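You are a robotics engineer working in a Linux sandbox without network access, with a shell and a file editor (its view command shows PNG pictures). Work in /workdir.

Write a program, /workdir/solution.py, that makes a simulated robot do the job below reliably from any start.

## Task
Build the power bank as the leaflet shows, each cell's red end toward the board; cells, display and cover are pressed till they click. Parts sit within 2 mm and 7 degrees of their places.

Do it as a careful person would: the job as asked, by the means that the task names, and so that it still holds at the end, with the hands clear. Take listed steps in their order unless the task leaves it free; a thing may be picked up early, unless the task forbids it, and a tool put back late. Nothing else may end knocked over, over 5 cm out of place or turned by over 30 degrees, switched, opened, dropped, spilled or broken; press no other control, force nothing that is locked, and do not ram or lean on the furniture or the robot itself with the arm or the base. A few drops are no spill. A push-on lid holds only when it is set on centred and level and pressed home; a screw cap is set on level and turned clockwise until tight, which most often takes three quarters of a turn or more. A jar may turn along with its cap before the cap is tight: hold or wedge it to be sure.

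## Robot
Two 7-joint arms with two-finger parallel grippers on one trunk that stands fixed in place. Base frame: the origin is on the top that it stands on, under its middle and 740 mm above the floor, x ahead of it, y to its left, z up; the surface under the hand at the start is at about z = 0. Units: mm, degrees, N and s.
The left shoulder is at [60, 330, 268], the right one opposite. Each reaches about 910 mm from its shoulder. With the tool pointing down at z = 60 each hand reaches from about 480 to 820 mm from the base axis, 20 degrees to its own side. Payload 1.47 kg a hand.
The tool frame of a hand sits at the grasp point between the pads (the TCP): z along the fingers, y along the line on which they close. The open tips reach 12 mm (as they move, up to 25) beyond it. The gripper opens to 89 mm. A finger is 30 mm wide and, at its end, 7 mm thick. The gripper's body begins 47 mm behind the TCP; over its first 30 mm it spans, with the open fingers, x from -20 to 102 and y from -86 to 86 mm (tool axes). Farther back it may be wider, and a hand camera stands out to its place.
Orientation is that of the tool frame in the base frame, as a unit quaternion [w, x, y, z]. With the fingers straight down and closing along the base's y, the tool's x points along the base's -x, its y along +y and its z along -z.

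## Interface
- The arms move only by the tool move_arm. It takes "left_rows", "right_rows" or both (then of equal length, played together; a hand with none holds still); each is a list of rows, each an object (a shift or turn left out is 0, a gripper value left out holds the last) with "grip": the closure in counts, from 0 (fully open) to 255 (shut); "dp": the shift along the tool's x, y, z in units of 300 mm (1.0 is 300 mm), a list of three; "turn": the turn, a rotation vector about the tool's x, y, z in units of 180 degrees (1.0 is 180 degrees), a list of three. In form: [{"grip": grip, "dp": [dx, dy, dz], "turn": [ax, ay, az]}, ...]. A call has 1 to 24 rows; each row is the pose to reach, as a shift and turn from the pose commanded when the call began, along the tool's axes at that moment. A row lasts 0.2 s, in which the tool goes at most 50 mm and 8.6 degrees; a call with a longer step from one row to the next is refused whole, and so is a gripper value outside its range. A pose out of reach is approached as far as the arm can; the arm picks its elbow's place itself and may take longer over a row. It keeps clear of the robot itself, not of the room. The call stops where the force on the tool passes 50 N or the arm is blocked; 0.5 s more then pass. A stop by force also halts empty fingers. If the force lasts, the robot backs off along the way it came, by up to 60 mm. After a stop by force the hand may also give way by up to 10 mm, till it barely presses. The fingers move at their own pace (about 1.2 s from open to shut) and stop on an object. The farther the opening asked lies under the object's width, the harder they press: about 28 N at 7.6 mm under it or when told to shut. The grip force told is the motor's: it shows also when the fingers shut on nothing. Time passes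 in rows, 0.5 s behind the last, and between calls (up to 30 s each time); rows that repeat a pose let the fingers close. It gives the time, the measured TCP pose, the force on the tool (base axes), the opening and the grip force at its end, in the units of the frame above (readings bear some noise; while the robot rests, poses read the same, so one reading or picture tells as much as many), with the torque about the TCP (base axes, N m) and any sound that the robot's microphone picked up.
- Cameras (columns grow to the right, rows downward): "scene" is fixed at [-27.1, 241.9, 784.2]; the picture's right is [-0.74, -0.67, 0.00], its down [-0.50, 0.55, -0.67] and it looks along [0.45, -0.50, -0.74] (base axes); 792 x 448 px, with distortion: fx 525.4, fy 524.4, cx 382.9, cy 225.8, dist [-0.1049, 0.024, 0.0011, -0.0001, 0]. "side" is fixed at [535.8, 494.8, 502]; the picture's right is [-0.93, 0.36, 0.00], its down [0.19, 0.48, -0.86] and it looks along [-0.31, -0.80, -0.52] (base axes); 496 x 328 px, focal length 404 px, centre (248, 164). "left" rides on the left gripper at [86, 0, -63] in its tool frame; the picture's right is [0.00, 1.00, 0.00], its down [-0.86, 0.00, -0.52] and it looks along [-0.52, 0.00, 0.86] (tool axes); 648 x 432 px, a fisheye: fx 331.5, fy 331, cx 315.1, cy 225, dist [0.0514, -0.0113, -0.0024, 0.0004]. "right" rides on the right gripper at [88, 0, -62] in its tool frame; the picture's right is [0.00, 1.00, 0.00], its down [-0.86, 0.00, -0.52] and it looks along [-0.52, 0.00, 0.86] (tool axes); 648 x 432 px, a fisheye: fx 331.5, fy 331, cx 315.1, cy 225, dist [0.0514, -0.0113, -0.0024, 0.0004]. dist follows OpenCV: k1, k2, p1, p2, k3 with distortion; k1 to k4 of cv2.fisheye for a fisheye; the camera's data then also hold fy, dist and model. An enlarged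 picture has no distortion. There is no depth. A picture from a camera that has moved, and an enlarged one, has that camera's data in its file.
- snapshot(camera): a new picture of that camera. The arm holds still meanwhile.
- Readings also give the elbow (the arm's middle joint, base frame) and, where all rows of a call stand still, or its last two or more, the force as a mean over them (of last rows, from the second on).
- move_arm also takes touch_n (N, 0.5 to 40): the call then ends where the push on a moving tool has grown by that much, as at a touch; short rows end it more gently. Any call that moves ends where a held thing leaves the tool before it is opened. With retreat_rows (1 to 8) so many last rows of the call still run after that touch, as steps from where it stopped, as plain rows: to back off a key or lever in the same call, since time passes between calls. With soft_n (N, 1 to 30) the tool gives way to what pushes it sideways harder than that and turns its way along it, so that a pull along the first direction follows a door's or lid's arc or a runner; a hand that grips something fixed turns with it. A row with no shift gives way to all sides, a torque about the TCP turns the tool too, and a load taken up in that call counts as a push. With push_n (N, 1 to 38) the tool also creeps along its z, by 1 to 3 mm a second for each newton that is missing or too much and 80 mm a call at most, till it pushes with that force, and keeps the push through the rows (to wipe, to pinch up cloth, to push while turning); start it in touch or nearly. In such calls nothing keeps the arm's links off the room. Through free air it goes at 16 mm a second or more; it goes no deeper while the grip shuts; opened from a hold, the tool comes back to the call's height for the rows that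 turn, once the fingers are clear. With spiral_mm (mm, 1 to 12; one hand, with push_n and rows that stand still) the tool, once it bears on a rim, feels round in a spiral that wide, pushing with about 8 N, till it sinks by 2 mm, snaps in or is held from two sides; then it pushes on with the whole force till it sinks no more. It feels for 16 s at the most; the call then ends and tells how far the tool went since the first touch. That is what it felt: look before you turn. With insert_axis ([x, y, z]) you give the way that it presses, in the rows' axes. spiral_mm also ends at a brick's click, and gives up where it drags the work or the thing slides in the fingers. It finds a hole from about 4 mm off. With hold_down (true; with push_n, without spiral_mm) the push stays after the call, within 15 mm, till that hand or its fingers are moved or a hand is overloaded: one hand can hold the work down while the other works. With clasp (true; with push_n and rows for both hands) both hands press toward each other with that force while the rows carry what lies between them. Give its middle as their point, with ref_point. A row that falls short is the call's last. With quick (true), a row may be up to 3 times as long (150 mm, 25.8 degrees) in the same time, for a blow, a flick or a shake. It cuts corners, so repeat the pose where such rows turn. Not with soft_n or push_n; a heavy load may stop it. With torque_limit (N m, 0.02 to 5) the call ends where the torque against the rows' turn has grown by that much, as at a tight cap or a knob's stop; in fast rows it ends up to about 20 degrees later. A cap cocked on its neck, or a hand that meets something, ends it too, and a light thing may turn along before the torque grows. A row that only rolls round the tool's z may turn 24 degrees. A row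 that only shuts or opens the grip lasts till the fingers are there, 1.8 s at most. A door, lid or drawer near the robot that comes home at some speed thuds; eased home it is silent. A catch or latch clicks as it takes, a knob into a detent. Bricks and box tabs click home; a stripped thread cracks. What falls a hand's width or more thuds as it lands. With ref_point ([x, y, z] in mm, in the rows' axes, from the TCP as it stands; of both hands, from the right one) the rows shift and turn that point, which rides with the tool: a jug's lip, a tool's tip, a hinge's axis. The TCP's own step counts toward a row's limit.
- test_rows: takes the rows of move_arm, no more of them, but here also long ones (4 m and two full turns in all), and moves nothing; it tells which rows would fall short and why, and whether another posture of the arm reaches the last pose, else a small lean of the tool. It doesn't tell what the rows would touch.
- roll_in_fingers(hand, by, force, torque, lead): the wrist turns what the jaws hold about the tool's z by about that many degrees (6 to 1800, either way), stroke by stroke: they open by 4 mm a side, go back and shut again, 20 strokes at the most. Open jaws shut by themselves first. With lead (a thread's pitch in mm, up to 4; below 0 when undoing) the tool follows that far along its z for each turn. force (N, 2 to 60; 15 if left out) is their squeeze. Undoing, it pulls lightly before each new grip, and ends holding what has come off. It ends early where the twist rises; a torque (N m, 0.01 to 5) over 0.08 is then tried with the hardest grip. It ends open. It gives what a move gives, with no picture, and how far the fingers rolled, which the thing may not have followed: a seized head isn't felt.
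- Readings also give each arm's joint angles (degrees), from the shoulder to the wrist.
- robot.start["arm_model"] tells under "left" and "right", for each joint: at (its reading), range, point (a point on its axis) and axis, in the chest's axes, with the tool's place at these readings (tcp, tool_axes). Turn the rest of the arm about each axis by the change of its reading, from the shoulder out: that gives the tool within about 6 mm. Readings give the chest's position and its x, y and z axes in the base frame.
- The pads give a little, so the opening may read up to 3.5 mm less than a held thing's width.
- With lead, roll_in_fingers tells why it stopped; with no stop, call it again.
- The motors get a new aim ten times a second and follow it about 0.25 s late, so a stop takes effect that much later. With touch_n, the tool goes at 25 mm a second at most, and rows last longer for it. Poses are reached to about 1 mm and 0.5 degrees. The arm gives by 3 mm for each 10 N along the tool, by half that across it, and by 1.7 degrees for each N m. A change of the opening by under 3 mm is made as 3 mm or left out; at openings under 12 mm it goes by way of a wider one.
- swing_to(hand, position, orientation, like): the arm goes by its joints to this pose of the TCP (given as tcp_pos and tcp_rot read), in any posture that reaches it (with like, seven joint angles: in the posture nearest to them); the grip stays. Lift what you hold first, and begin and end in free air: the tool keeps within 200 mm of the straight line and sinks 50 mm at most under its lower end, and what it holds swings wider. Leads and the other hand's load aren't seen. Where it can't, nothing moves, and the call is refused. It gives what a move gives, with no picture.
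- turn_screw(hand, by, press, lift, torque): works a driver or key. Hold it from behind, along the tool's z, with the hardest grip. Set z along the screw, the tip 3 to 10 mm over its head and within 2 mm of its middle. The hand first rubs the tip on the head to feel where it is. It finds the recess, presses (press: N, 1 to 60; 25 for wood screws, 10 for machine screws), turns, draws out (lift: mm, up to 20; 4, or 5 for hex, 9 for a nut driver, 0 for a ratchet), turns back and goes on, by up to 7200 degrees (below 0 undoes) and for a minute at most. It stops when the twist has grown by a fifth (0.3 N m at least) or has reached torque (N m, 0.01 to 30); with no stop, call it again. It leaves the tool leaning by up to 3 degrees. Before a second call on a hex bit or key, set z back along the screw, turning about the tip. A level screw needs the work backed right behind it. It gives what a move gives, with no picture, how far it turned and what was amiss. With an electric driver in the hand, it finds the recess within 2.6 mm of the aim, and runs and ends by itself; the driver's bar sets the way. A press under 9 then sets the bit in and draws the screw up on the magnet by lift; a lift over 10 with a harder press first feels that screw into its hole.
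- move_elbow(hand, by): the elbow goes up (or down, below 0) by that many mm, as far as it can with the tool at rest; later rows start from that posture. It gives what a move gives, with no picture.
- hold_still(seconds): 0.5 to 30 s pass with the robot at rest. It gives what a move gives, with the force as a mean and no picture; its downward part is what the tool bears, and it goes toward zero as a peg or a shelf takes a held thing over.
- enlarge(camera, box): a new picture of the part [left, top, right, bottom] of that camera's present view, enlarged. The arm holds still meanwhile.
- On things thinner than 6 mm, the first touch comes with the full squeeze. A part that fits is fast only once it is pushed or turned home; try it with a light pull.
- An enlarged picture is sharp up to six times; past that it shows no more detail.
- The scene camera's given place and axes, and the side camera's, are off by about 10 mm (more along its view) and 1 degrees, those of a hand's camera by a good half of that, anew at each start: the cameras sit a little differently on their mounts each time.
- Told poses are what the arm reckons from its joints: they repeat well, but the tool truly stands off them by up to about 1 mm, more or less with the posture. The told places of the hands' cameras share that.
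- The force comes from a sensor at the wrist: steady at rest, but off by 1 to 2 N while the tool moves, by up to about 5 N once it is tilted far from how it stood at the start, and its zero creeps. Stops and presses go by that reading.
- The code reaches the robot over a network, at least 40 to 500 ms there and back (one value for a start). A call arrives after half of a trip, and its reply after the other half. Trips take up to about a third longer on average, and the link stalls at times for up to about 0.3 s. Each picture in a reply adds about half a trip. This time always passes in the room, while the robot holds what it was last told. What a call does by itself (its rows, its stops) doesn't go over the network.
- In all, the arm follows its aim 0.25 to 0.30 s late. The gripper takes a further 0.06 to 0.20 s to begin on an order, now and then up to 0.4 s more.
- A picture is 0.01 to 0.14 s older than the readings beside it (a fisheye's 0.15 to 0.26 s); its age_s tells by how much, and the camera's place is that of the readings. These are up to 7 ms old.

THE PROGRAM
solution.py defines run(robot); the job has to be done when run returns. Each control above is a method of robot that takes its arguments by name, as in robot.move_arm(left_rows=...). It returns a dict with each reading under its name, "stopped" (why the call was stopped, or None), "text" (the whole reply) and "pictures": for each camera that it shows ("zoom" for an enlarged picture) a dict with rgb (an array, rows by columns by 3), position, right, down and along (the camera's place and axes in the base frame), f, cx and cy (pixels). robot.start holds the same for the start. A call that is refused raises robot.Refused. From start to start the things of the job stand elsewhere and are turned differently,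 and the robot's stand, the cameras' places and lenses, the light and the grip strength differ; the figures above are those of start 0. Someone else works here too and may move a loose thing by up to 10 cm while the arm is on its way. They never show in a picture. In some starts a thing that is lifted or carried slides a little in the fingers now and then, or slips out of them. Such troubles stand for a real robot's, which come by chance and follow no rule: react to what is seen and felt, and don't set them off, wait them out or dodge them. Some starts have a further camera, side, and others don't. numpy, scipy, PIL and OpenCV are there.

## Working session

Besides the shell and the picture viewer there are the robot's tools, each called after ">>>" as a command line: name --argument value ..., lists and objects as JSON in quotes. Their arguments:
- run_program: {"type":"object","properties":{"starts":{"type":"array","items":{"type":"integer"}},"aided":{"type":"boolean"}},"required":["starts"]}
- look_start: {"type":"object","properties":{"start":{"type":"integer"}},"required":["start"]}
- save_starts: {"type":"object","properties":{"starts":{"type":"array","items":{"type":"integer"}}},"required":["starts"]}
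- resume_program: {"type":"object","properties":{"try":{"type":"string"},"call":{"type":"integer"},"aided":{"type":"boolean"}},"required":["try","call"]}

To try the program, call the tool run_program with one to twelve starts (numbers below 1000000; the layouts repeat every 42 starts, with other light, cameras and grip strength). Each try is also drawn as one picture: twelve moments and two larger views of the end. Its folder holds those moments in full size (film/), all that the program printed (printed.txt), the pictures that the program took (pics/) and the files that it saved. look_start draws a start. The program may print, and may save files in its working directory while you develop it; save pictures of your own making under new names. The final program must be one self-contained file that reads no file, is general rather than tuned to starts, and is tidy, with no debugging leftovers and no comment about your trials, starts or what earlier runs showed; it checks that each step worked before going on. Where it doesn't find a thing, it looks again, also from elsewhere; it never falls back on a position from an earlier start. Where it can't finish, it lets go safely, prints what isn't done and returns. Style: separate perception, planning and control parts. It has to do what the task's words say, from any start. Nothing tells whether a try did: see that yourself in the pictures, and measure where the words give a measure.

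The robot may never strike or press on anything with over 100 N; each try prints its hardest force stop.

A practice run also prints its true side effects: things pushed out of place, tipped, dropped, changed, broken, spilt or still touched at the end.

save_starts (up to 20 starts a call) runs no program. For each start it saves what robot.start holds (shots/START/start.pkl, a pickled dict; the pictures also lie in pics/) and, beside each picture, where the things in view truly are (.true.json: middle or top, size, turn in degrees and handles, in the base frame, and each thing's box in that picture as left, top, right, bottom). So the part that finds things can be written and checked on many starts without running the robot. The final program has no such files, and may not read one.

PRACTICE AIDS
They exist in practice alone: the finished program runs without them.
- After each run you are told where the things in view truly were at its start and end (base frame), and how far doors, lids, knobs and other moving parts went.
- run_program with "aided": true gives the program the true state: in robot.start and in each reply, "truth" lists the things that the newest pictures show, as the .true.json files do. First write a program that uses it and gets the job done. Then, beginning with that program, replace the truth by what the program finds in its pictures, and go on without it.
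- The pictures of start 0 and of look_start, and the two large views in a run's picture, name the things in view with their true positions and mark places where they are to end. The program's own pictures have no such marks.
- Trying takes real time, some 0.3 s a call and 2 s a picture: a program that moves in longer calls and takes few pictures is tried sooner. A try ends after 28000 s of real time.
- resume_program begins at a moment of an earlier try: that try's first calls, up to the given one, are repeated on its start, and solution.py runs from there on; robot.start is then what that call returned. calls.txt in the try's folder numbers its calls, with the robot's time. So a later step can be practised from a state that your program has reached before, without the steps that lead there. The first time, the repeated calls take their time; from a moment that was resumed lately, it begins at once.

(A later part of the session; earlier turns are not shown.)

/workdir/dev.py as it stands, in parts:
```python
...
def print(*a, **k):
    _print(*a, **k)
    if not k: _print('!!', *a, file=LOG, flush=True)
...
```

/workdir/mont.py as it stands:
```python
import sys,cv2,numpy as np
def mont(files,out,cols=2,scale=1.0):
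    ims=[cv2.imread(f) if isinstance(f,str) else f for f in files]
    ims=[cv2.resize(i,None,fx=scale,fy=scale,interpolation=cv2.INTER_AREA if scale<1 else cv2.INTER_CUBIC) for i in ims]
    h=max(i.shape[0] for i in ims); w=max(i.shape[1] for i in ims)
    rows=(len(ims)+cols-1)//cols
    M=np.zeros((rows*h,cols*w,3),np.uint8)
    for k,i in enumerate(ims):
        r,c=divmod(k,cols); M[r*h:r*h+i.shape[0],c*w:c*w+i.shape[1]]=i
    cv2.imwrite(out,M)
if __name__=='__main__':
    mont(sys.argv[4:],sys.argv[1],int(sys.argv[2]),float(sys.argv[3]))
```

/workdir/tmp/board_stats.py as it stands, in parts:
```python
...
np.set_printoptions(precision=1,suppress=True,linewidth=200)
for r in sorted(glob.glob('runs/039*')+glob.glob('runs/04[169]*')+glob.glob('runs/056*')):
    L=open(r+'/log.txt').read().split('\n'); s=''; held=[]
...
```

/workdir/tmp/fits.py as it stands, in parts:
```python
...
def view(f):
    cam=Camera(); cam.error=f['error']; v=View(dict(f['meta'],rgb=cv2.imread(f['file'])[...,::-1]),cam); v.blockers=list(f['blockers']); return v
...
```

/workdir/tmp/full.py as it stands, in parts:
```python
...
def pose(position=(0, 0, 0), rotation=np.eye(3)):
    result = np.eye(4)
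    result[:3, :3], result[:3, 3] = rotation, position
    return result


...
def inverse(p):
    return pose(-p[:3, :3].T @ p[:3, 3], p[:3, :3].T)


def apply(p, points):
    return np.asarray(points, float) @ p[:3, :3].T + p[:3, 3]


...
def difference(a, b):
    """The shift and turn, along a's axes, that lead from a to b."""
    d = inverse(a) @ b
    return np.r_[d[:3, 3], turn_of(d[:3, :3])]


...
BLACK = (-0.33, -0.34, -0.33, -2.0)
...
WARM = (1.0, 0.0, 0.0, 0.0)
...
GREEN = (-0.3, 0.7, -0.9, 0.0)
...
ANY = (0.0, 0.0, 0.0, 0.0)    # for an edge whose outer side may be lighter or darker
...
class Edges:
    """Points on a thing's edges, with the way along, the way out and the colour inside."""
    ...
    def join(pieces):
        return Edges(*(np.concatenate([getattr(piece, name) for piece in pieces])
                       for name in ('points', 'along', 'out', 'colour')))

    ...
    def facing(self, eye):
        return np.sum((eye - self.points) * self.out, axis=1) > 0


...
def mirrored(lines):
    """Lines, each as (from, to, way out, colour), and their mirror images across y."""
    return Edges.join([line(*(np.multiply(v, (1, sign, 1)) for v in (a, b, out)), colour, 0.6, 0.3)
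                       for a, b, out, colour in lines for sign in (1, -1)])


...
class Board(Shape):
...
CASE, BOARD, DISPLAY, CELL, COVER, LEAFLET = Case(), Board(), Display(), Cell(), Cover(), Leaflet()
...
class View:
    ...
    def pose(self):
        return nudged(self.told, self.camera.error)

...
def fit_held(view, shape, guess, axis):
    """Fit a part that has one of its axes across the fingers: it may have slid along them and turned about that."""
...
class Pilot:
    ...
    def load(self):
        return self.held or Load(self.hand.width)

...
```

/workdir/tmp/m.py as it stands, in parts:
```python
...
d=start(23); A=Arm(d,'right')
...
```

View /workdir/tmp/a.png

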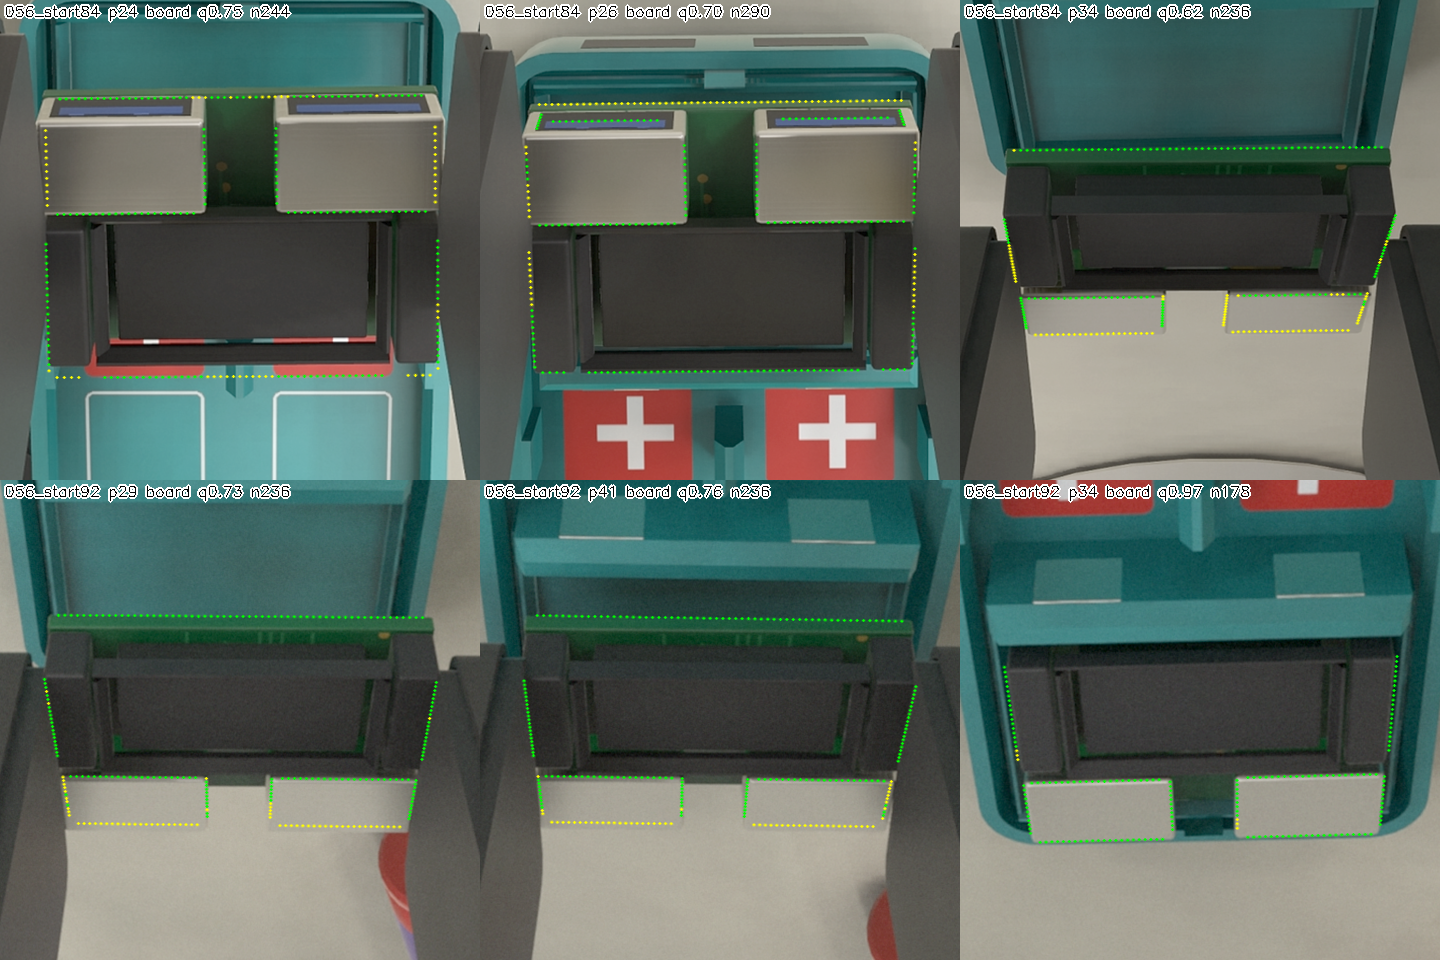

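```bash
cd /workdir && cat tmp/held1.py tmp/fits.py dev.py; cat src/d_fit.py
```

```text
import sys; sys.path.insert(0,'tmp')
from fits import *
out=[]
for r in sorted(glob.glob('runs/039*')+glob.glob('runs/04[169]*')):
    try: F=load(r)
    except Exception: continue
    calls=sorted({f['call'] for f in F if f['who']=='refit_held'})
    for c in calls:
        fs=[f for f in F if f['call']==c]; f=fs[0]
        if f['shape'] not in ('board','display','cell') or f['file'] is None: continue
        sh=shape_of(f); v=view(f); g=f['guess']; sp=np.array(f['spread'],float); axis=1 if sp[0]==3 else 0
        if axis!=1: continue
        best=None
        for x in fs:
            if best is None or (x['q']>best['q']+0.05 and x['n']>best['n']/2): best=x
        s2=sp.copy(); s2[3:5]=np.minimum(s2[3:5],0.1)
        t=plainest(v,sh,[[(g,0,0,s2),(g,2,1.5,s2)]])
        out.append(dict(run=r,call=c,shape=f['shape'],q=best['q'],n=best['n'],d=difference(g,best['pose']),qt=t.quality,nt=t.count,dt=difference(g,t.pose),second=c-2 in calls or c-1 in calls))
pickle.dump(out,open('tmp/held1.pkl','wb'))
for s in ('board','display','cell'):
  for second in (False,True):
    O=[o for o in out if o['shape']==s and o['second']==second]
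    D=np.array([o['d'] for o in O]); T=np.array([o['dt'] for o in O]); dq=np.array([o['q']-o['qt'] for o in O])
    print(s,second,len(O),'free med|d|',np.median(np.abs(D),0),'p90',np.percentile(np.abs(D),90,axis=0)); print('    tight med',np.median(np.abs(T),0),'p90',np.percentile(np.abs(T),90,axis=0),'dq',np.percentile(dq,[10,50,90]))
for o in out:
    if abs(o['d'][4])>2.5: print(o['run'][5:],o['call'],o['shape'],'q %.2f %.2f'%(o['q'],o['qt']),o['n'],o['nt'],o['d'].round(1),o['dt'][:3].round(1))
import sys; sys.path.insert(0,'.'); sys.path.insert(0,'tmp')
from full import *
import pickle,glob,os
from mont import mont
np.set_printoptions(precision=2,suppress=True,linewidth=200)
SHP={s.name:s for s in (CASE,BOARD,DISPLAY,CELL,COVER)}
def rundir(r): return glob.glob('runs/%s*'%r)[0] if not os.path.isdir(r) else r
def pics(r): return [f for f in sorted(glob.glob(rundir(r)+'/pics/*.png'),key=lambda f:int(os.path.basename(f).split('_')[0])) if not os.path.basename(f).startswith('000')]
def load(r):
    F=pickle.load(open(rundir(r)+'/fits.pkl','rb')); P=pics(r)
    for f in F: f['file']=P[f['call']] if f['call']<len(P) else None; f['run']=r
    return F
def shape_of(f): return (*Board.fallen,*Display.fallen)[f.get('variant2',f.get('variant'))] if f.get('variant',4)<4 or f.get('variant2',6)<6 else Case([(SHP[n],p) for n,p in f.get('content',())]) if f['shape']=='case' else SHP[f['shape']]
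def view(f):
    cam=Camera(); cam.error=f['error']; v=View(dict(f['meta'],rgb=cv2.imread(f['file'])[...,::-1]),cam); v.blockers=list(f['blockers']); return v
def draw(v,sh,pl,size=480,gamma=0.7,crop=1.2):
    im=(255*(v.rgb[...,::-1]/255.)**gamma).astype(np.uint8).copy()
    u=np.clip(v.project(apply(pl,sh.outline())),0,v.size); c=(u.min(0)+u.max(0))/2; h=max((u.max(0)-u.min(0)).max()/2*crop,20)
    if not crop: c=v.size/2; h=v.size.max()/2
    k=size/(2*h); M=np.array([[k,0,size/2-k*c[0]],[0,k,size/2-k*c[1]]]); im=cv2.warpAffine(im,M,(size,size),flags=cv2.INTER_CUBIC)
    e,px,n=visible_edges(v,sh,pl); m=match_edges(v,sh,pl,1.6*sh.tolerance); tol=sh.tolerance*max(3.6,v.pixels_per_mm(pl[:3,3])); ok={tuple(p) for p in m.points[np.abs(m.gaps(pl))<tol]} if len(m.points) else set()
    for p,q in zip(px,e.points): cv2.circle(im,tuple(np.round((p*k+M[:,2])*16).astype(int).tolist()),14,(0,255,0) if tuple(q) in ok else (0,255,255),-1,cv2.LINE_AA,4)
    return im
def label(im,t): cv2.putText(im,t,(4,16),0,0.5,(255,255,255),3); cv2.putText(im,t,(4,16),0,0.5,(0,0,0),1); return im
if __name__=='__main__':
    ims=[]; crop=1.2
    for a in sys.argv[1:]:
        if a=='full': crop=0; continue
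        if '_' in a: F=load(a); continue
        fs=[f for f in F if f['call']==int(a)]
        if not fs: ims.append(label(cv2.resize(cv2.imread(pics(F[0]['run'])[int(a)]),(480,320)),'p'+a)); continue
        f=max(fs,key=lambda f:f['q']); ims.append(label(draw(view(f),shape_of(f),f['pose'],crop=crop),'%s p%s %s q%.2f n%d'%(f['run'],a,f['shape'],f['q'],f['n'])))
    mont(ims,'tmp/a.png',3,1)


# ---- development logging
import pickle, time, traceback, sys
np.set_printoptions(precision=1, suppress=True, linewidth=200)
LOG, FITS, CALLS = open('log.txt', 'w'), [], [0, -1]
def log(*a): print(*a, file=LOG, flush=True)
def ps(p): return '(%.1f %.1f %.1f | %.1f %.1f %.1f)' % (*p[:3, 3], *Rotation.from_matrix(p[:3, :3]).as_euler('xyz', degrees=True))
_print = print
def print(*a, **k):
    _print(*a, **k)
    if not k: _print('!!', *a, file=LOG, flush=True)
class Spy:
    def __init__(s, r): s.r, s.start, s.Refused = r, r.start, r.Refused
    def __getattr__(s, n):
        def f(**k):
            CALLS[0] += 1; CALLS[1] += n in ('snapshot', 'enlarge')
            r = getattr(s.r, n)(**k)
            if n in ('move_arm', 'swing_to', 'hold_still'):
                rows = k.get('right_rows') or []
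                log('  #%d %s' % (CALLS[0], n), len(rows), {a: b for a, b in k.items() if a.endswith('_n')}, 'grip %s' % rows[0]['grip'] if rows and 'grip' in rows[0] else '',
                    np.array(r['right_tcp_pos']), 'w', r['right_width'], 'F', np.array(r['right_wrist_force']), r.get('heard') or '', (r['stopped'] or '')[:75].replace('(right hand): the force on the tool changed by as much as was asked','TOUCH')[:60], np.round(r['right_joint angles']).astype(int) if len(rows) > 8 or n == 'swing_to' else '', k.get('like', '') and np.round(k['like']))
            return r
        return f
SCOUT, _si = [], Scout.__init__
def _init(s, p): _si(s, p); SCOUT.append(s)
Scout.__init__ = _init
_hv = Hand._view
def _view(self, picture):
    v = _hv(self, picture); v.call, v.tool, v.width = CALLS[1], self.pose, self.width
    v.meta = {k: x for k, x in picture.items() if k != 'rgb'}
    if v.model: log('  snapshot p%d' % v.call, ps(self.pose))
    return v
Hand._view = _view
_locate = locate
def locate(view, shape, guess, span, turn, spread=None, axis=2):
    f = _locate(view, shape, guess, span, turn, spread, axis); who = sys._getframe(1).f_code.co_name; who = sys._getframe(3).f_code.co_name if who == 'plainest' else who
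    if view is not None:
        FITS.append(dict(content=[(s.name, p) for s, p in SCOUT[0].built], call=view.call, meta=view.meta, tool=view.tool, width=view.width, error=view.camera.error.copy(), blockers=view.blockers, shape=shape.name, variant2=(*Board.fallen, *Display.fallen, shape).index(shape),
                         guess=guess, span=span, turn=turn, spread=spread, axis=axis, pose=f.pose, q=f.quality, n=f.count, who=who))
    log('  fit p%s %s %s span %d q %.2f n %d' % (getattr(view, 'call', None), who, shape.name, span, f.quality, f.count), ps(f.pose), 'd', difference(guess, f.pose))
    return f
_cal = calibrate
def calibrate(camera, sightings):
    r = _cal(camera, sightings); log('calibrated', len(sightings), np.round(camera.error, 2).tolist(), r is not None and ps(r)); return r
def traced(cls, name, show=lambda s, a, r: ''):
    f = getattr(cls, name)
    def g(s, *a, **k):
        t = time.process_time(); log('>', name, *[x.name if isinstance(x, Shape) else x.shape.name + ps(x.pose) for x in a if isinstance(x, (Shape, Thing))])
        r = f(s, *a, **k); log('<', name, '%.1fs' % (time.process_time() - t), show(s, a, r)); return r
    setattr(cls, name, g)
traced(Builder, 'plan', lambda s, a, r: r and 'cost %.0f open %.1f swing %s %s' % (r.grip.cost, r.grip.opening, r.begin.swing, ps(r.grip.tool)))
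for n in ('fetch', 'place', 'press_home', 'lay_down', 'shift'): traced(Builder, n)
traced(Scout, 'review')
traced(Scout, 'sweep', lambda s, a, r: 'leaflet %.2f %s' % (s.leaflet_score, s.planner.room.leaflet and ps(s.planner.room.leaflet.pose)))
_ro = Builder.rests_on
def rests_on(s, part, seat):
    r = _ro(s, part, seat); d = difference(s.scout.case.pose @ seat, part.pose)
    if np.linalg.norm(d[:3]) < 20: log('rests_on', part.shape.name, d, r)
    return r
Builder.rests_on = rests_on
_run = run
def run(robot):
    try: _run(Spy(robot))
    except Exception: print(traceback.format_exc()[-1500:])
    finally: pickle.dump(FITS, open('fits.pkl', 'wb')); _print('calls', CALLS[0], 'pictures', CALLS[1] + 1, 'cpu %.0f' % time.process_time())

# ======================================================================== perception

class Camera:
    """What is known about one camera: how far it truly sits off its told place."""

    def __init__(self):
        self.error, self.calibrated = np.zeros(6), False


class View:
    """One picture with its lens and the place it was taken from."""

    def __init__(self, picture, camera):
        self.rgb = np.asarray(picture['rgb'])
        self.camera = camera
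        axes = np.stack([picture[name] for name in ('right', 'down', 'along')], axis=1)
        self.told = pose(picture['position'], Rotation.from_matrix(axes).as_matrix())
        self.focal = np.array([picture['f'], picture.get('fy', picture['f'])], float)
        self.centre = np.array([picture['cx'], picture['cy']], float)
        self.model, self.dist = picture.get('model'), picture.get('dist')
        self.size = np.array(self.rgb.shape[1::-1])
        self.blockers = []
        self._smooth = {}

    @property
    def pose(self):
        return nudged(self.told, self.camera.error)

    def project(self, points, camera_pose=None):
        """Pixels of points; those behind the camera land far outside the picture."""
        local = apply(inverse(self.pose if camera_pose is None else camera_pose), points)
        radius = np.maximum(np.hypot(local[..., 0], local[..., 1]), 1e-9)
        theta = np.arctan2(radius, local[..., 2])
        if self.model == 'fisheye':
            bent = theta * (1 + sum(k * theta ** (2 * i + 2) for i, k in enumerate(self.dist)))
            bent = np.where(theta < 1.4, bent, 9.0)
        else:
            bent = np.tan(np.minimum(theta, 1.4))
            if self.model == 'radial':
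                bent = np.where(bent < 1.2, bent * (1 + self.dist[0] * bent ** 2 + self.dist[1] * bent ** 4), 9.0)
        return local[..., :2] * (bent / radius)[..., None] * self.focal + self.centre

    def inside(self, pixels, margin=0):
        return np.all((pixels >= margin) & (pixels <= self.size - 1 - margin), axis=-1)

    def pixels_per_mm(self, point):
        return self.focal[0] / np.linalg.norm(np.asarray(point) - self.told[:3, 3])

    def smooth(self, sigma):
        sigma = round(float(sigma), 1)
        if sigma not in self._smooth:
            self._smooth[sigma] = cv2.GaussianBlur(self.rgb.astype(np.float32), (0, 0), sigma)
        return self._smooth[sigma]

    def sample(self, pixels, sigma=0.6):
        """Red, green, blue and tealness at pixels."""
        flat = np.clip(pixels, -9, 3000).astype(np.float32).reshape(len(pixels), -1, 2)
        r, g, b = cv2.split(cv2.remap(self.smooth(sigma), flat[..., 0], flat[..., 1], cv2.INTER_LINEAR,
                                      borderMode=cv2.BORDER_REPLICATE))
        return np.stack([r, g, b, 100 * (g - r) / (g + r + 20)], axis=-1).reshape(*pixels.shape[:-1], 4)

    def hidden(self, points, boxes=()):
        """Which points lie behind the fingers or behind one of the (frame, low, high) boxes."""
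        result = np.zeros(points.shape[:-1], bool)
        eye = self.pose[:3, 3]
        for frame, low, high in [*self.blockers, *boxes]:
            to_box = inverse(frame)
            start, way = apply(to_box, eye), (points - eye) @ to_box[:3, :3].T
            way = np.where(np.abs(way) < 1e-9, 1e-9, way)
            a, b = (np.asarray(low) - start) / way, (np.asarray(high) - start) / way
            enter, leave = np.minimum(a, b).max(axis=-1), np.maximum(a, b).min(axis=-1)
            result |= (enter < leave) & (enter < 1) & (leave > 0)
        return result


def visible_edges(view, shape, place):
    """The edges of a shape that a view can show, their pixels and the outward normals there."""
    edges = shape.edges(apply(inverse(place), view.pose[:3, 3]))
    points = apply(place, edges.points)
    keep = view.inside(view.project(points), 5) & ~view.hidden(points, [(place, *b) for b in shape.walls])
    edges = edges[keep]
    pixels, ahead, outside = (view.project(apply(place, edges.points + step))
                              for step in (0, 0.2 * edges.along, 0.2 * edges.out))
    normals = unit(ahead - pixels)[:, ::-1] * (1, -1)
    normals *= np.sign(np.sum(normals * (outside - pixels), axis=1))[:, None]
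    return edges, pixels, normals


@dataclass
class Matches:
    """Model points paired with the picture's edges; 'asked' counts the unpaired ones too."""
    view: View
    points: np.ndarray
    pixels: np.ndarray
    normals: np.ndarray
    weights: np.ndarray
    asked: int

    def gaps(self, place, camera_pose=None):
        seen = self.view.project(apply(place, self.points), camera_pose)
        return np.sum((seen - self.pixels) * self.normals, axis=1)


def contrast(steps, colours):
    """How well steps of colour, from the outer side of edges to the inner side, suit their mixes."""
    return np.where(colours.any(axis=-1), np.sum(steps * colours, axis=-1),
                    0.5 * np.linalg.norm(steps[..., :3], axis=-1))


def match_edges(view, shape, place, reach):
    """Seek each visible edge across its length, up to 'reach' mm from where it is expected."""
    edges, pixels, normals = visible_edges(view, shape, place)
    if not len(edges):
        return Matches(view, edges.points, pixels, normals, np.zeros(0), 0)
    span = max(2.5, reach * view.pixels_per_mm(place[:3, 3]))
    offsets = np.arange(-np.ceil(span) - 3, np.ceil(span) + 3.1, 0.5)
    tangents = normals[:, ::-1] * (1, -1)
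    strips = (pixels[:, None, None] + offsets[None, :, None, None] * normals[:, None, None]
              + np.array([-1.5, 0, 1.5])[None, None, :, None] * tangents[:, None, None])
    slopes = ndimage.gaussian_filter1d(view.sample(strips).mean(axis=2), 1.6, axis=1, order=1, mode='nearest')
    drop = contrast(-5 * slopes, edges.colour[:, None])
    peak = (drop >= np.roll(drop, 1, 1)) & (drop > np.roll(drop, -1, 1)) & (np.abs(offsets) <= span)
    merit = np.where(peak, np.maximum(drop, 0) * np.exp(-(offsets / span) ** 2), 0)
    rows, best = np.arange(len(edges)), np.clip(merit.argmax(axis=1), 1, len(offsets) - 2)
    before, top, after = (drop[rows, best + k] for k in (-1, 0, 1))
    where = offsets[best] + 0.25 * (before - after) / np.minimum(before - 2 * top + after, -1e-6)
    found = (merit[rows, best] > 0) & (top > 5)
    return Matches(view, edges.points[found], (pixels + where[:, None] * normals)[found],
                   normals[found], np.sqrt(np.minimum(top[found] / 25, 1)), len(edges))


@dataclass
class Fit:
    """A fitted pose. 'count' edge points are in view, the share 'shown' of all; 'quality' is the share that fit."""
    pose: np.ndarray
    quality: float
    count: int
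    shown: float = 0.0

    def good(self, quality=0.6, count=40):
        return self.quality >= quality and self.count >= count


def search(view, shape, start, span, turn, step, axis):
    """The pose near 'start' with the best edges: turned about one of its axes, shifted along the others."""
    edges, _, normals = visible_edges(view, shape, start)
    if len(edges) < 12:
        return start
    every = slice(None, None, 1 + len(edges) // 160)
    edges, normals = edges[every], normals[every]
    across = np.delete(np.eye(3), axis, axis=0)
    turn_step = np.degrees(step / np.abs(edges.points @ across.T).max())
    offsets, angles = (np.arange(-int(np.ceil(limit / size)), int(np.ceil(limit / size)) + 1) * size
                       for limit, size in ((span, step), (turn, turn_step)))
    shifts = np.array(list(itertools.product(offsets, offsets))) @ across
    width = max(1.0, 0.7 * step * view.pixels_per_mm(start[:3, 3]))
    best = (-np.inf, start)
    for angle in angles:
        rotation = rot('xyz'[axis], angle)
        pixels = view.project(apply(start, shifts[:, None] + edges.points @ rotation.T))
        inner, outer = (view.sample(pixels + side * width * normals, 0.6 * width) for side in (-1, 1))
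        score = np.maximum(np.tanh(contrast(inner - outer, edges.colour) / 20), -0.3).mean(axis=1)
        score -= 0.03 * (np.sum(shifts ** 2, axis=1) / max(span, step) ** 2 + (angle / max(turn, turn_step)) ** 2)
        if score.max() > best[0]:
            best = (score.max(), start @ pose(shifts[score.argmax()], rotation))
    return best[1]


def edge_system(matches, place, reach, move):
    """Weighted gaps (mm) of matched edges and their slopes; move(step) gives part and camera pose."""
    scale = matches.view.pixels_per_mm(place[:3, 3])
    gaps = matches.gaps(*move(np.zeros(6))) / scale
    slopes = np.stack([(matches.gaps(*move(1e-3 * e)) / scale - gaps) / 1e-3 for e in np.eye(6)], axis=1)
    weights = matches.weights / np.sqrt(1 + (gaps / max(0.3 * reach, 0.5 / scale)) ** 2)
    weights = weights * np.sqrt(30 / max(len(gaps), 30)) / max(0.06, 0.3 / scale)
    return gaps * weights, slopes * weights[:, None]


def refine(view, shape, start, spread, reaches=(1.6, 1.0, 0.6, 0.4)):
    """Fit a pose to the edges; 'spread' tells how far it may lie from 'start' along and about each axis."""
    place, stiffness = start, 1 / np.asarray(spread, float)
    for reach in reaches:
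        matches = match_edges(view, shape, place, reach)
        if len(matches.points) < 10:
            return Fit(place, 0.0, matches.asked)
        for _ in range(3):
            gaps, slopes = edge_system(matches, place, reach, lambda step: (nudged(place, step), None))
            step = np.linalg.lstsq(np.vstack([slopes, np.diag(stiffness)]),
                                   -np.r_[gaps, stiffness * difference(start, place)], rcond=None)[0]
            place = nudged(place, step)
    matches = match_edges(view, shape, place, 1.6 * shape.tolerance)
    tolerance = shape.tolerance * max(3.6, view.pixels_per_mm(place[:3, 3]))
    return Fit(place, np.sum(np.abs(matches.gaps(place)) < tolerance) / max(matches.asked, 1), matches.asked,
               matches.asked / len(shape.edges(apply(inverse(place), view.pose[:3, 3]))))


def colours_agree(view, shape, place):
    def sample(points):
        points = apply(place, points)
        pixels = view.project(points)
        return view.sample(pixels, 1.0)[view.inside(pixels) & ~view.hidden(points), :3]

    return shape.has_colours(sample, apply(inverse(place), view.pose[:3, 3]))


def locate(view, shape, guess, span, turn, spread, axis=2):
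    """Search within 'span' mm and 'turn' degrees of a guess, then fit. With wrong colours no fit is a good one."""
    if view is None:
        return Fit(guess, 0.0, 0)
    start = guess
    if span > 5:
        start = search(view, shape, start, span, turn, 2.0, axis)
        span, turn = 2.0, min(turn, np.degrees(2.0 / max(shape.high[:2])))
    if span:
        start = search(view, shape, start, span, turn, 0.7, axis)
    fit = refine(view, shape, start, spread)
    if fit.quality > 0.4 and not colours_agree(view, shape, fit.pose):
        fit.quality = 0.4
    return fit


def plainest(view, shape, groups):
    """Try groups of searches, the plainest first, until one gives a good fit. A later fit must be clearly better."""
    best = Fit(groups[0][0][0], -1.0, 0)
    for group in groups:
        for trial in group:
            fit = locate(view, shape, *trial)
            if fit.quality > best.quality + 0.05 and fit.count > best.count / 2:
                best = fit
            if best.good(0.95):
                break
        if best.good(0.75):
            break
    return best


def tilted(shape, place, axis, angle):
    """A pose turned about one of its axes through the middle of the thing."""
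    return place @ pose(shape.middle, rot(axis, angle)) @ pose(-shape.middle)


def grounded(view, shape, place, height):
    """A pose shifted along the line of sight until the thing's lowest corner is at a height."""
    ray = place[:3, 3] - view.pose[:3, 3]
    return shifted(place, ray * (height - apply(place, shape.outline())[:, 2].min()) / ray[2])


def fit_propped(view, shape, fit):
    """Tilt a poor fit step by step, in case the thing lies with one side up on another."""
    steps = [(axis, sign * min(18, np.degrees(4.5 / half))) for sign in (1, -1)
             for axis, half, spread in zip('xy', shape.high[1::-1], shape.spread[3:]) if spread > 1]
    spread, best = np.multiply(shape.spread, (1, 1, 1, 3, 3, 1)), fit
    for _ in range(3):
        trial = plainest(view, shape, [[(grounded(view, shape, tilted(shape, best.pose, *step), 2), 4, 6, spread)
                                        for step in steps]])
        if trial.good(max(0.75, fit.quality + 0.1), fit.count / 2):
            return trial
        if trial.quality < best.quality + 0.03:
            break
        best = trial
    return fit


def fit_lying(view, shape, guess, span, turn):
    """Fit a thing that lies flat and near the guess, or else tilted, farther off, turned round or propped up."""
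    flat = guess if tilt_of(guess) < 3 else flat_pose(*guess[:3, 3], yaw_of(guess))
    starts = [(flat, guess, span, turn), (flat, guess, 12, 15)]
    if shape.twin is not None:
        starts.append((flat @ shape.twin, flat @ shape.twin, 8, 12))
    fit = plainest(view, shape, [[(settled, *reach, shape.settled), (free, *reach, shape.spread)]
                                 for settled, free, *reach in starts])
    if isinstance(shape, Case):
        return fit
    if fit.good(0.25) and not fit.good(0.75):
        fit = fit_propped(view, shape, fit)
    if fit.good() and apply(fit.pose, shape.outline())[:, 2].min() < -1:
        fit.pose = grounded(view, shape, fit.pose, 0)
    return fit


def fit_roughly(view, shape, guess, span, turn):
    """Fit a thing through a camera whose place is not yet well known, least of all along its view."""
    nearer = unit(view.pose[:3, 3] - guess[:3, 3]) if view else np.zeros(3)
    return plainest(view, shape, [[(shifted(guess, depth * nearer), span, turn, (9, 9, 9, 3, 3, 9))]
                                  for depth in (0, 12, -12, 24, -24)])


def fit_held(view, shape, guess, axis):
    """Fit a part that has one of its axes across the fingers: it may have slid along them and turned about that."""
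    spread = np.array((3, 1, 2, 1.5, 5, 1.5) if axis else (1, 3, 2, 5, 1.5, 1.5))
    spread[3] = min(spread[3], shape.spread[3])
    turned = [tilted(shape, guess, 'xy'[axis], angle) for angle in (12, -12, 25, -25)]
    return plainest(view, shape, [[(guess, 0, 0, spread), (guess, 2, 3, spread, axis), (guess, 2, 1.5, spread)],
                                  [(start, 5, 7, spread, axis) for start in (guess, *turned)],
                                  [(guess, 10, 20, spread, axis)]])


def calibrate(camera, sightings):
    """Set a hand camera's error so that the (view, fitted pose) of one resting thing agree, but for a few strays.

    Gives the thing's pose, or None if too few of them agree."""
    seen = [(view.told, inverse(view.pose) @ place) for view, place in sightings]

    def residuals(x):
        common = nudged(sightings[0][1], x[6:])
        gaps = [difference(common, nudged(told, x[:6]) @ relative) / (0.3, 0.3, 0.3, 0.15, 0.15, 0.08)
                for told, relative in seen]
        return np.r_[np.concatenate(gaps), x[:3] / 6, x[3:6] / 0.8]

    while len(seen) >= 5:
        solution = least_squares(residuals, np.zeros(12), loss='soft_l1', f_scale=1.5)
        misfits = np.sqrt(np.mean(solution.fun[:-6].reshape(-1, 6) ** 2, axis=1))
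        if misfits.max() < 3:
            camera.error, camera.calibrated = solution.x[:6], True
            return nudged(sightings[0][1], solution.x[6:])
        del seen[misfits.argmax()]
    return None
```

```bash
cd /workdir && cat > tmp/held2.py <<'EOF'
import sys; sys.path.insert(0,'tmp')
from fits import *
import full
old_edges=Board.edges
def variant(far=ANY, xfar=-12.2, zfar=7.15, extra=()):
    def edges(self, eye):
        if eye[0] < 0: return old_edges(self, eye)
        lines = [((-11.5, 3.26, 6.8), (-4, 3.26, 6.8), (0, -1, 0), WARM)]
        outer = mirrored([((-11.5, 17.6, 6.8), (-4, 17.6, 6.8), (0, 1, 0), WARM),
                          ((-1, 17.8, 6.8), (11.5, 17.8, 6.8), (0, 1, 0), BLACK)])
        lines += [((-3.45, 4, 7.3), (-3.45, 17, 7.3), (1, 0, 0), WARM),
                  ((xfar, 4, zfar), (xfar, 17, zfar), (-1, 0, 0), far),
                  ((12.3, 0, 0), (12.3, 17.5, 0), (1, 0, 0), GREEN), *extra]
        return Edges.join([mirrored(lines), outer[~outer.facing(eye)]])
    return edges
V={'old':old_edges,'any':variant()}
cases=[]
for r in sorted(glob.glob('runs/039*')+glob.glob('runs/04[169]*')+glob.glob('runs/056*')):
    try: F=load(r)
    except Exception: continue
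    calls=sorted({f['call'] for f in F if f['who']=='refit_held' and f['shape']=='board'})
    for c in calls:
        f=[f for f in F if f['call']==c][0]
        if f['file'] is None: continue
        v=view(f); eye=apply(inverse(f['guess']),v.pose[:3,3])
        if eye[0]>0: cases.append((r,c,f,eye))
print(len(cases))
if __name__=='__main__':
  for r,c,f,eye in cases:
    v=view(f); s=''
    for n,e in V.items():
        Board.edges=e; t=fit_held(v,BOARD,f['guess'],1 if f['spread'][0]==3 else 0); d=difference(f['guess'],t.pose)
        s+=' | %s q%.2f n%d x%5.1f z%5.1f p%5.1f'%(n,t.quality,t.count,d[0],d[2],d[4])
    print(r[5:].ljust(13),str(c).ljust(3),eye.round(0),s)
EOF
OMP_NUM_THREADS=1 timeout 550 python3 tmp/held2.py
```

```text
25
039_start53   59  [87. -5. 99.]  | old q0.93 n236 x -1.8 z -1.5 p  4.1 | any q0.93 n236 x -1.8 z -1.5 p  4.1
039_start53   61  [ 81.  -3. 107.]  | old q0.69 n236 x  0.4 z  0.4 p  0.9 | any q0.69 n236 x  0.4 z  0.4 p  0.9
041_start58   36  [79. -2. 94.]  | old q0.87 n236 x  0.2 z -1.2 p -0.4 | any q0.87 n236 x  0.1 z -1.2 p -0.1
041_start58   38  [80. -1. 94.]  | old q0.69 n236 x -0.2 z -0.3 p  0.9 | any q0.71 n236 x -0.2 z -0.3 p  0.9
046_start71   23  [102.  -5.  58.]  | old q0.72 n236 x -1.1 z -0.6 p  0.0 | any q0.81 n236 x -1.0 z -0.5 p  0.2
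046_start71   25  [104.  -2.  59.]  | old q0.68 n236 x  0.2 z  0.1 p -0.2 | any q0.76 n236 x  0.1 z  0.2 p  0.2
046_start71   33  [86. -5. 88.]  | old q0.69 n236 x -1.1 z -1.7 p  0.4 | any q0.74 n236 x -1.3 z -1.8 p  1.7
046_start71   35  [86. -3. 91.]  | old q0.57 n236 x  0.5 z  0.3 p  2.7 | any q0.66 n236 x  0.4 z  0.2 p  2.7
049_start43   26  [90.  0. 89.]  | old q0.88 n236 x -0.9 z -0.9 p -1.0 | any q0.88 n236 x -0.9 z -0.9 p -0.9
049_start43   28  [92.  1. 89.]  | old q0.86 n236 x -0.4 z  0.1 p -0.1 | any q0.86 n236 x -0.4 z  0.1 p -0.1
049_start84   35  [98.  1. 64.]  | old q0.67 n236 x -2.4 z -2.1 p -2.4 | any q0.85 n236 x -2.4 z -2.1 p -2.2
049_start84   38  [99.  0. 65.]  | old q0.62 n236 x -0.1 z -0.9 p  0.2 | any q0.76 n236 x -0.2 z -0.8 p  0.8
049_start84   40  [99.  2. 66.]  | old q0.66 n236 x -0.1 z -0.2 p -0.1 | any q0.86 n236 x -0.2 z -0.1 p  0.3
056_start84   34  [98.  0. 64.]  | old q0.62 n236 x -2.9 z -2.2 p -2.8 | any q0.83 n236 x -3.0 z -2.2 p -2.2
056_start84   36  [104.   6.  62.]  | old q0.64 n236 x  0.1 z -0.0 p  0.5 | any q0.83 n236 x  0.1 z -0.0 p  0.6
056_start85   26  [83.  0. 86.]  | old q0.83 n236 x -0.1 z -0.3 p -1.7 | any q0.83 n236 x -0.1 z -0.3 p -1.6
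056_start85   28  [86.  0. 84.]  | old q0.83 n236 x  0.3 z  0.4 p -0.2 | any q0.83 n236 x  0.3 z  0.4 p -0.2
056_start92   29  [95.  3. 76.]  | old q0.72 n236 x  0.1 z -1.1 p -1.6 | any q0.85 n236 x -0.4 z -1.1 p  0.8
056_start92   31  [96. -0. 74.]  | old q0.73 n236 x  1.5 z  0.7 p -2.3 | any q0.73 n236 x  0.8 z  0.2 p -1.5
056_start92   39  [94.  3. 75.]  | old q0.73 n236 x -2.9 z -2.2 p  0.3 | any q0.80 n236 x -2.9 z -2.2 p  0.2
056_start92   41  [97.  5. 78.]  | old q0.76 n236 x  0.9 z -0.1 p -2.5 | any q0.92 n236 x  0.6 z  0.1 p -0.4
056_start92   49  [90.  3. 75.]  | old q0.74 n236 x -0.7 z -1.5 p -2.6 | any q0.80 n236 x -0.9 z -1.3 p -0.4
056_start92   51  [94.  3. 73.]  | old q0.75 n236 x  0.2 z  0.5 p -0.4 | any q0.75 n236 x  0.2 z  0.5 p -0.4
056_start95   25  [83. -4. 99.]  | old q0.94 n236 x -0.3 z -1.3 p  2.0 | any q0.94 n236 x -0.3 z -1.3 p  2.0
056_start95   27  [ 79.  -4. 104.]  | old q0.74 n236 x -0.2 z  0.3 p  0.4 | any q0.74 n236 x -0.2 z  0.3 p  0.4
```

```bash
cd /workdir && cat tmp/board_stats.py tmp/rest_stats.py truth.py; head -c 1500 tmp/dev_b.py; ls runs | awk -F_ '{print $1}' | uniq -c | tr '\n' ' '; du -sh runs; df -h . | tail -1
```

```text
import glob,re,numpy as np
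np.set_printoptions(precision=1,suppress=True,linewidth=200)
for r in sorted(glob.glob('runs/039*')+glob.glob('runs/04[169]*')+glob.glob('runs/056*')):
    L=open(r+'/log.txt').read().split('\n'); s=''; held=[]
    for i,l in enumerate(L):
        if 'refit_held board span 0' in l: m=re.search(r'q (\S+) n (\d+).*d \[(.*)\]',l); d=np.array(m.group(3).split(),float); held.append('q%s n%s dx%.1f p%.1f'%(m.group(1),m.group(2),d[0],d[4]))
        if l.startswith('rests_on board') and held:
            n=[re.search(r'n (\d+)',x).group(1) for x in L[i-12:i] if 'board span' in x][-1]
            print(r[5:],'; '.join(held[-2:]),'| n',n,l[15:]); held=[]
import glob,re,numpy as np
np.set_printoptions(precision=1,suppress=True,linewidth=200)
ok=[];
for r in sorted(glob.glob('runs/03[0-9]*')+glob.glob('runs/04[0169]*')):
    try: L=open(r+'/log.txt').read().split('\n')
    except: continue
    for i,l in enumerate(L):
        if l.startswith('rests_on cell'):
            d=np.array(re.search(r'\[(.*)\]',l).group(1).split(),float); good=l.endswith('True')
            if good and L[i+1].startswith('> press_home'):
                seg=[]
                for m in L[i+2:]:
                    if m.startswith('< press_home') or m.startswith('!!'): break
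                    seg.append(m)
                n=sum('touch_n' in s for s in seg); res=m.startswith('<')
                ok.append((d,n,res))
                if n!=1 or not res or abs(d[4])>2.2 or d[2]>9 or abs(d[0])>1.5: print(r[5:],d,'presses',n,'click' if res else m)
            elif not good and L[i+1].startswith('!!'):
                nxt=[m for m in L[i+2:] if m.startswith('rests_on cell')][:1]
                print('   askew',r[5:],d,'then',nxt[0][14:] if nxt else '')
D=np.array([d for d,n,res in ok if res]); print(len(D),'mean',D.mean(0),'sd',D.std(0)); print(np.percentile(D,[1,5,95,99],axis=0))
import json,glob,pickle
def things(s):
    th={}
    for f in glob.glob(f'shots/{s}/pics/*.true.json'):
        for t in json.load(open(f))['things']:
            th[(t['name'],tuple(t['centre']))]=t
    return list(th.values())
def start(s): return pickle.load(open(f'shots/{s}/start.pkl','rb'))


# ---- experiment: drop parts into the bays, then let the builder recover
DROPS = dict(board=2, display=3)
STOP = CELL
RNG = np.random.default_rng(int(time.time() * 1000) % 100000)
STATE = dict(armed=False)
_close = Pilot.close_on
def close_on(s, thing, grip):
    _close(s, thing, grip)
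    STATE['armed'] = DROPS.get(thing.shape.name, 0) > 0 and thing.shape in Scout.SHAPES and not lies_on(thing, SCOUT[0].case)
Pilot.close_on = close_on
_make = Pilot.make
def make(s, move):
    if not (s.held and move.free and STATE['armed']):
        return _make(s, move)
    STATE['armed'] = False; DROPS[s.held.shape.name] -= 1
    case = SCOUT[0].case
    goals = [case.pose @ flat_pose(RNG.choice(Case.BAYS) + RNG.uniform(-9, 9), RNG.uniform(-8, 8), RNG.uniform(22, 36), RNG.choice((0, 90, 180, 270)) + RNG.normal(0, 12)) @ inverse(s.held.place) for _ in range(8)]
    if s.go_to_any(goals, SCOUT[0].things()):
        log('EXP drop', s.held.shape.name, ps(inverse(case.pose) @ s.carried.pose))
        s.hand.set_width(s.held.width + 7)
        s.check_hold()
    _make(s, move)
Pilot.make = make
Builder.PATIENCE = 22
traced(Builder, 'shove')

class Done(Exception): pass
_adv = Builder.advance
def advance(s, shape, seat):
    if shape is STOP: raise Done()
    for t in s.scout.loose:
        if t.shape is not CASE and s.scout.known(CASE) and lies_on(t, s.scout.case): log('ON CASE', type(t.shape).__name__, ps(inverse(s.scout.case.pose) @ t.pose))
    return _adv(s, shape, seat)
Builder.advance =       1 003       1 004       1 005       1 006       1 007       1 008       1 009       1 010       1 011       1 012       1 013       1 014       1 015       1 016       1 017       6 018       1 019       1 020       1 021       4 022       4 023       6 024       1 025       1 026       6 027       1 028       6 029       8 030       1 031       1 032       2 033       3 034       8 035       8 036       4 037       6 038       8 039       6 040       8 041       1 042       1 043       4 044       4 045       8 046       1 047       1 048       8 049       1 050       1 051       1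 052       1 053       1 054       1 055       8 056 8.0G	runs
/dev/vda        252G  9.6G   72G  12% /
```

```bash
cd /workdir && grep -n -E "board|!!" runs/056_start92/log.txt | grep -v "fit p.* examine" | head -70 | cut -c1-190
```

```text
122:> fetch board
123:> plan board(408.1 66.1 10.6 | -0.0 0.0 -87.1)
132:  fit p28 refit board span 3 q 1.00 n 236 (407.6 68.0 9.7 | -0.0 0.0 -87.0) d [-2.  -0.4 -0.9 -0.   0.   0. ]
133:> plan board(407.6 68.0 9.7 | -0.0 0.0 -87.0)
140:> place board
145:  fit p29 refit_held board span 0 q 0.72 n 236 (244.6 -244.1 27.9 | -2.4 -2.5 62.7) d [ 0.1 -0.6 -1.1 -0.9 -1.6  1.2]
146:  fit p29 refit_held board span 2 q 0.72 n 236 (244.6 -244.1 27.9 | -2.4 -2.5 62.7) d [ 0.  -0.6 -1.1 -0.9 -1.6  1.2]
147:  fit p29 refit_held board span 2 q 0.71 n 236 (244.6 -244.1 28.0 | -2.4 -2.6 62.7) d [ 0.1 -0.6 -1.1 -0.9 -1.6  1.2]
148:  fit p29 refit_held board span 5 q 0.70 n 236 (244.7 -243.9 28.1 | -2.5 -2.8 62.8) d [ 0.3 -0.6 -0.9 -1.  -1.9  1.3]
149:  fit p29 refit_held board span 5 q 0.73 n 236 (244.6 -244.3 27.8 | -2.3 -2.3 62.6) d [  0.9  -0.6  -1.1  -0.9 -13.4   1. ]
150:  fit p29 refit_held board span 5 q 0.69 n 236 (244.8 -243.6 28.3 | -2.6 -3.2 62.9) d [-0.3 -0.5 -0.8 -0.9  9.8  1.6]
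151:  fit p29 refit_held board span 5 q 0.56 n 236 (240.3 -252.2 24.8 | -2.7 40.3 60.4) d [-5.1 -0.6 -7.2 -0.9 16.3  0.4]
152:  fit p29 refit_held board span 5 q 0.43 n 236 (243.7 -245.5 27.1 | -2.4 -30.0 63.2) d [-3.8 -0.4 -0.7 -0.2 -4.   0.9]
153:  fit p29 refit_held board span 10 q 0.69 n 236 (244.8 -243.4 28.4 | -2.6 -3.3 63.0) d [ 0.8 -0.5 -0.6 -1.1 -2.4  1.5]
157:  fit p31 refit_held board span 0 q 0.73 n 236 (243.8 -242.4 16.8 | -2.0 -3.6 62.8) d [ 1.5  0.1  0.7 -0.3 -2.3  0.6]
158:  fit p31 refit_held board span 2 q 0.73 n 236 (243.8 -242.6 16.7 | -1.9 -3.4 62.7) d [ 1.4  0.1  0.6 -0.2 -2.1  0.5]
159:  fit p31 refit_held board span 2 q 0.73 n 236 (243.8 -242.5 16.8 | -1.9 -3.4 62.7) d [ 1.4  0.1  0.6 -0.3 -2.2  0.5]
160:  fit p31 refit_held board span 5 q 0.73 n 236 (243.8 -242.5 16.8 | -1.9 -3.4 62.7) d [ 1.4  0.1  0.6 -0.3 -2.2  0.5]
161:  fit p31 refit_held board span 5 q 0.73 n 236 (243.7 -242.7 16.7 | -1.9 -3.2 62.6) d [  1.9   0.1   0.8  -0.2 -14.    0.4]
162:  fit p31 refit_held board span 5 q 0.73 n 236 (243.8 -242.3 16.9 | -2.0 -3.7 62.9) d [ 1.   0.1  0.4 -0.3  9.5  0.7]
163:  fit p31 refit_held board span 5 q 0.50 n 236 (244.8 -237.8 20.8 | 1.5 15.3 58.1) d [ 5.1  1.3  7.1  4.4 -8.4 -3.1]
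164:  fit p31 refit_held board span 5 q 0.36 n 236 (246.5 -237.4 21.2 | -1.9 -27.3 63.2) d [ 7.2 -0.   1.7  0.1 -1.   0.3]
165:  fit p31 refit_held board span 10 q 0.53 n 236 (243.4 -243.6 16.2 | -0.9 3.2 61.1) d [ 0.3  0.   0.   0.7  4.4 -0.9]
174:  fit p34 refit board span 3 q 0.90 n 178 (245.0 -241.9 9.3 | -1.3 -1.2 62.9) d [ 3.  -0.3  2.1  0.   0.   1.1]
175:  fit p34 refit board span 3 q 0.97 n 178 (244.7 -242.2 8.9 | -0.1 -0.1 62.0) d [ 2.6 -0.2  1.7  1.1  1.1  0.3]
176:rests_on board [ 1.6 -0.1  0.7  1.1  1.1  0.3] False
177:!! board: the board lies askew
185:  fit p36 refit board span 3 q 0.92 n 145 (245.6 -243.1 10.7 | -0.1 -0.1 62.0) d [ 0.6 -1.2  2.8 -0.  -0.  -0. ]
186:  fit p36 refit board span 3 q 0.92 n 145 (244.8 -243.4 9.6 | -1.3 0.6 62.6) d [-0.1 -0.7  1.7 -1.2  0.8  0.6]
188:rests_on board [ 1.6 -1.2  2.3  1.   1.3  0.3] False
189:> fetch board
190:> plan board(244.9 -243.4 9.5 | -0.1 -0.1 62.0)
195:  fit p37 refit board span 3 q 0.98 n 178 (244.4 -242.2 9.0 | -0.1 -0.1 62.0) d [ 0.8  1.  -0.5  0.   0.  -0. ]
197:> plan board(244.0 -243.0 7.9 | -0.1 -0.1 62.0)
204:> place board
207:  fit p39 refit_held board span 0 q 0.73 n 236 (242.5 -246.8 27.8 | -0.2 -0.9 61.0) d [-2.9 -0.4 -2.2  0.9  0.3 -0.8]
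208:  fit p39 refit_held board span 2 q 0.73 n 236 (242.5 -246.8 27.8 | -0.2 -0.9 61.0) d [-3.  -0.4 -2.2  0.9  0.3 -0.8]
209:  fit p39 refit_held board span 2 q 0.73 n 236 (242.5 -246.8 27.8 | -0.2 -0.9 61.0) d [-2.9 -0.4 -2.2  0.9  0.3 -0.8]
210:  fit p39 refit_held board span 5 q 0.73 n 236 (242.5 -246.8 27.8 | -0.2 -0.9 61.0) d [-3.  -0.4 -2.2  1.   0.3 -0.8]
211:  fit p39 refit_held board span 5 q 0.73 n 236 (242.5 -246.8 27.8 | -0.2 -0.8 61.0) d [ -1.7  -0.4  -2.7   1.  -11.7  -0.7]
212:  fit p39 refit_held board span 5 q 0.73 n 236 (242.5 -246.8 27.8 | -0.2 -0.9 61.0) d [-4.1 -0.4 -1.5  0.9 12.2 -0.9]
213:  fit p39 refit_held board span 5 q 0.49 n 236 (242.8 -246.2 28.2 | 0.4 2.9 61.5) d [  0.2  -0.4  -2.3   1.6 -20.9   0.1]
214:  fit p39 refit_held board span 5 q 0.30 n 236 (247.3 -237.2 36.1 | -0.7 -32.6 62.5) d [ 8.2 -0.2  2.3  0.7 -6.5  0. ]
215:  fit p39 refit_held board span 10 q 0.73 n 236 (242.5 -246.8 27.8 | -0.2 -0.9 61.0) d [-3.  -0.4 -2.2  1.   0.3 -0.8]
219:  fit p41 refit_held board span 0 q 0.76 n 236 (243.6 -243.9 16.8 | -1.6 -3.7 62.0) d [ 0.9 -0.2 -0.1 -0.9 -2.5  0.2]
220:  fit p41 refit_held board span 2 q 0.76 n 236 (243.6 -243.9 16.8 | -1.7 -3.7 62.0) d [ 0.9 -0.2 -0.  -0.9 -2.5  0.2]
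221:  fit p41 refit_held board span 2 q 0.76 n 236 (243.6 -243.9 16.8 | -1.7 -3.7 62.0) d [ 0.9 -0.2 -0.1 -0.9 -2.5  0.3]
229:  fit p44 refit board span 3 q 0.94 n 178 (244.6 -242.1 9.3 | -0.9 -1.2 62.2) d [2.5 0.1 1.9 0.  0.  0.4]
230:  fit p44 refit board span 3 q 0.93 n 178 (244.6 -242.1 9.2 | -0.3 0.1 61.9) d [2.5 0.2 1.9 0.6 1.3 0.2]
231:rests_on board [1.6 0.1 0.9 0.  0.  0.4] False
232:!! board: the board lies askew
239:  fit p46 refit board span 3 q 0.94 n 203 (247.6 -244.7 12.9 | -0.9 -1.2 62.0) d [ 0.2 -3.9  4.6 -0.   0.  -0.2]
240:  fit p46 refit board span 3 q 0.97 n 203 (247.6 -244.7 12.9 | -1.7 -0.8 62.2) d [ 0.1 -3.8  4.6 -0.8  0.4 -0. ]
242:rests_on board [ 1.6 -3.1  4.6 -0.2  0.2  0.3] False
243:> fetch board
244:> plan board(246.9 -244.6 11.7 | -0.9 -1.2 62.0)
249:  fit p47 refit board span 3 q 0.99 n 178 (244.3 -242.4 9.5 | -0.9 -1.2 62.1) d [ 0.7  3.3 -2.2  0.   0.   0.1]
251:> plan board(243.9 -243.1 8.3 | -0.9 -1.2 62.1)
258:> place board
261:  fit p49 refit_held board span 0 q 0.74 n 236 (244.0 -245.3 29.1 | -0.7 -4.0 62.1) d [-0.7 -0.4 -1.5  0.  -2.6  0.2]
262:  fit p49 refit_held board span 2 q 0.74 n 236 (244.0 -245.4 29.1 | -0.7 -4.0 62.1) d [-0.7 -0.4 -1.5  0.  -2.6  0.3]
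263:  fit p49 refit_held board span 2 q 0.74 n 236 (244.0 -245.3 29.1 | -0.7 -4.0 62.1) d [-0.7 -0.4 -1.5  0.  -2.6  0.2]
264:  fit p49 refit_held board span 5 q 0.74 n 236 (244.0 -245.4 29.1 | -0.7 -4.0 62.1) d [-0.7 -0.4 -1.5  0.  -2.6  0.3]
265:  fit p49 refit_held board span 5 q 0.74 n 236 (244.0 -245.4 29.1 | -0.7 -4.0 62.1) d [  0.3  -0.4  -1.5  -0.  -14.6   0.3]
266:  fit p49 refit_held board span 5 q 0.74 n 236 (244.0 -245.3 29.1 | -0.7 -4.0 62.1) d [-1.7 -0.4 -1.2  0.1  9.4  0.2]
267:  fit p49 refit_held board span 5 q 0.55 n 236 (239.7 -253.4 25.6 | -0.8 37.6 61.5) d [-5.5 -0.4 -8.2  0.  14.   0.2]
268:  fit p49 refit_held board span 5 q 0.42 n 236 (246.4 -241.1 33.4 | -1.0 -33.7 62.7) d [ 3.6 -0.6  1.   0.1 -7.3  0.4]
269:  fit p49 refit_held board span 10 q 0.74 n 236 (244.0 -245.4 29.1 | -0.7 -4.0 62.1) d [-0.7 -0.4 -1.5  0.  -2.6  0.3]
273:  fit p51 refit_held board span 0 q 0.75 n 236 (244.9 -244.1 15.7 | -1.0 -1.4 62.1) d [ 0.2 -0.   0.5 -0.1 -0.4  0.1]
274:  fit p51 refit_held board span 2 q 0.75 n 236 (244.9 -244.1 15.7 | -1.0 -1.4 62.1) d [ 0.2 -0.   0.5 -0.1 -0.4  0.1]
```

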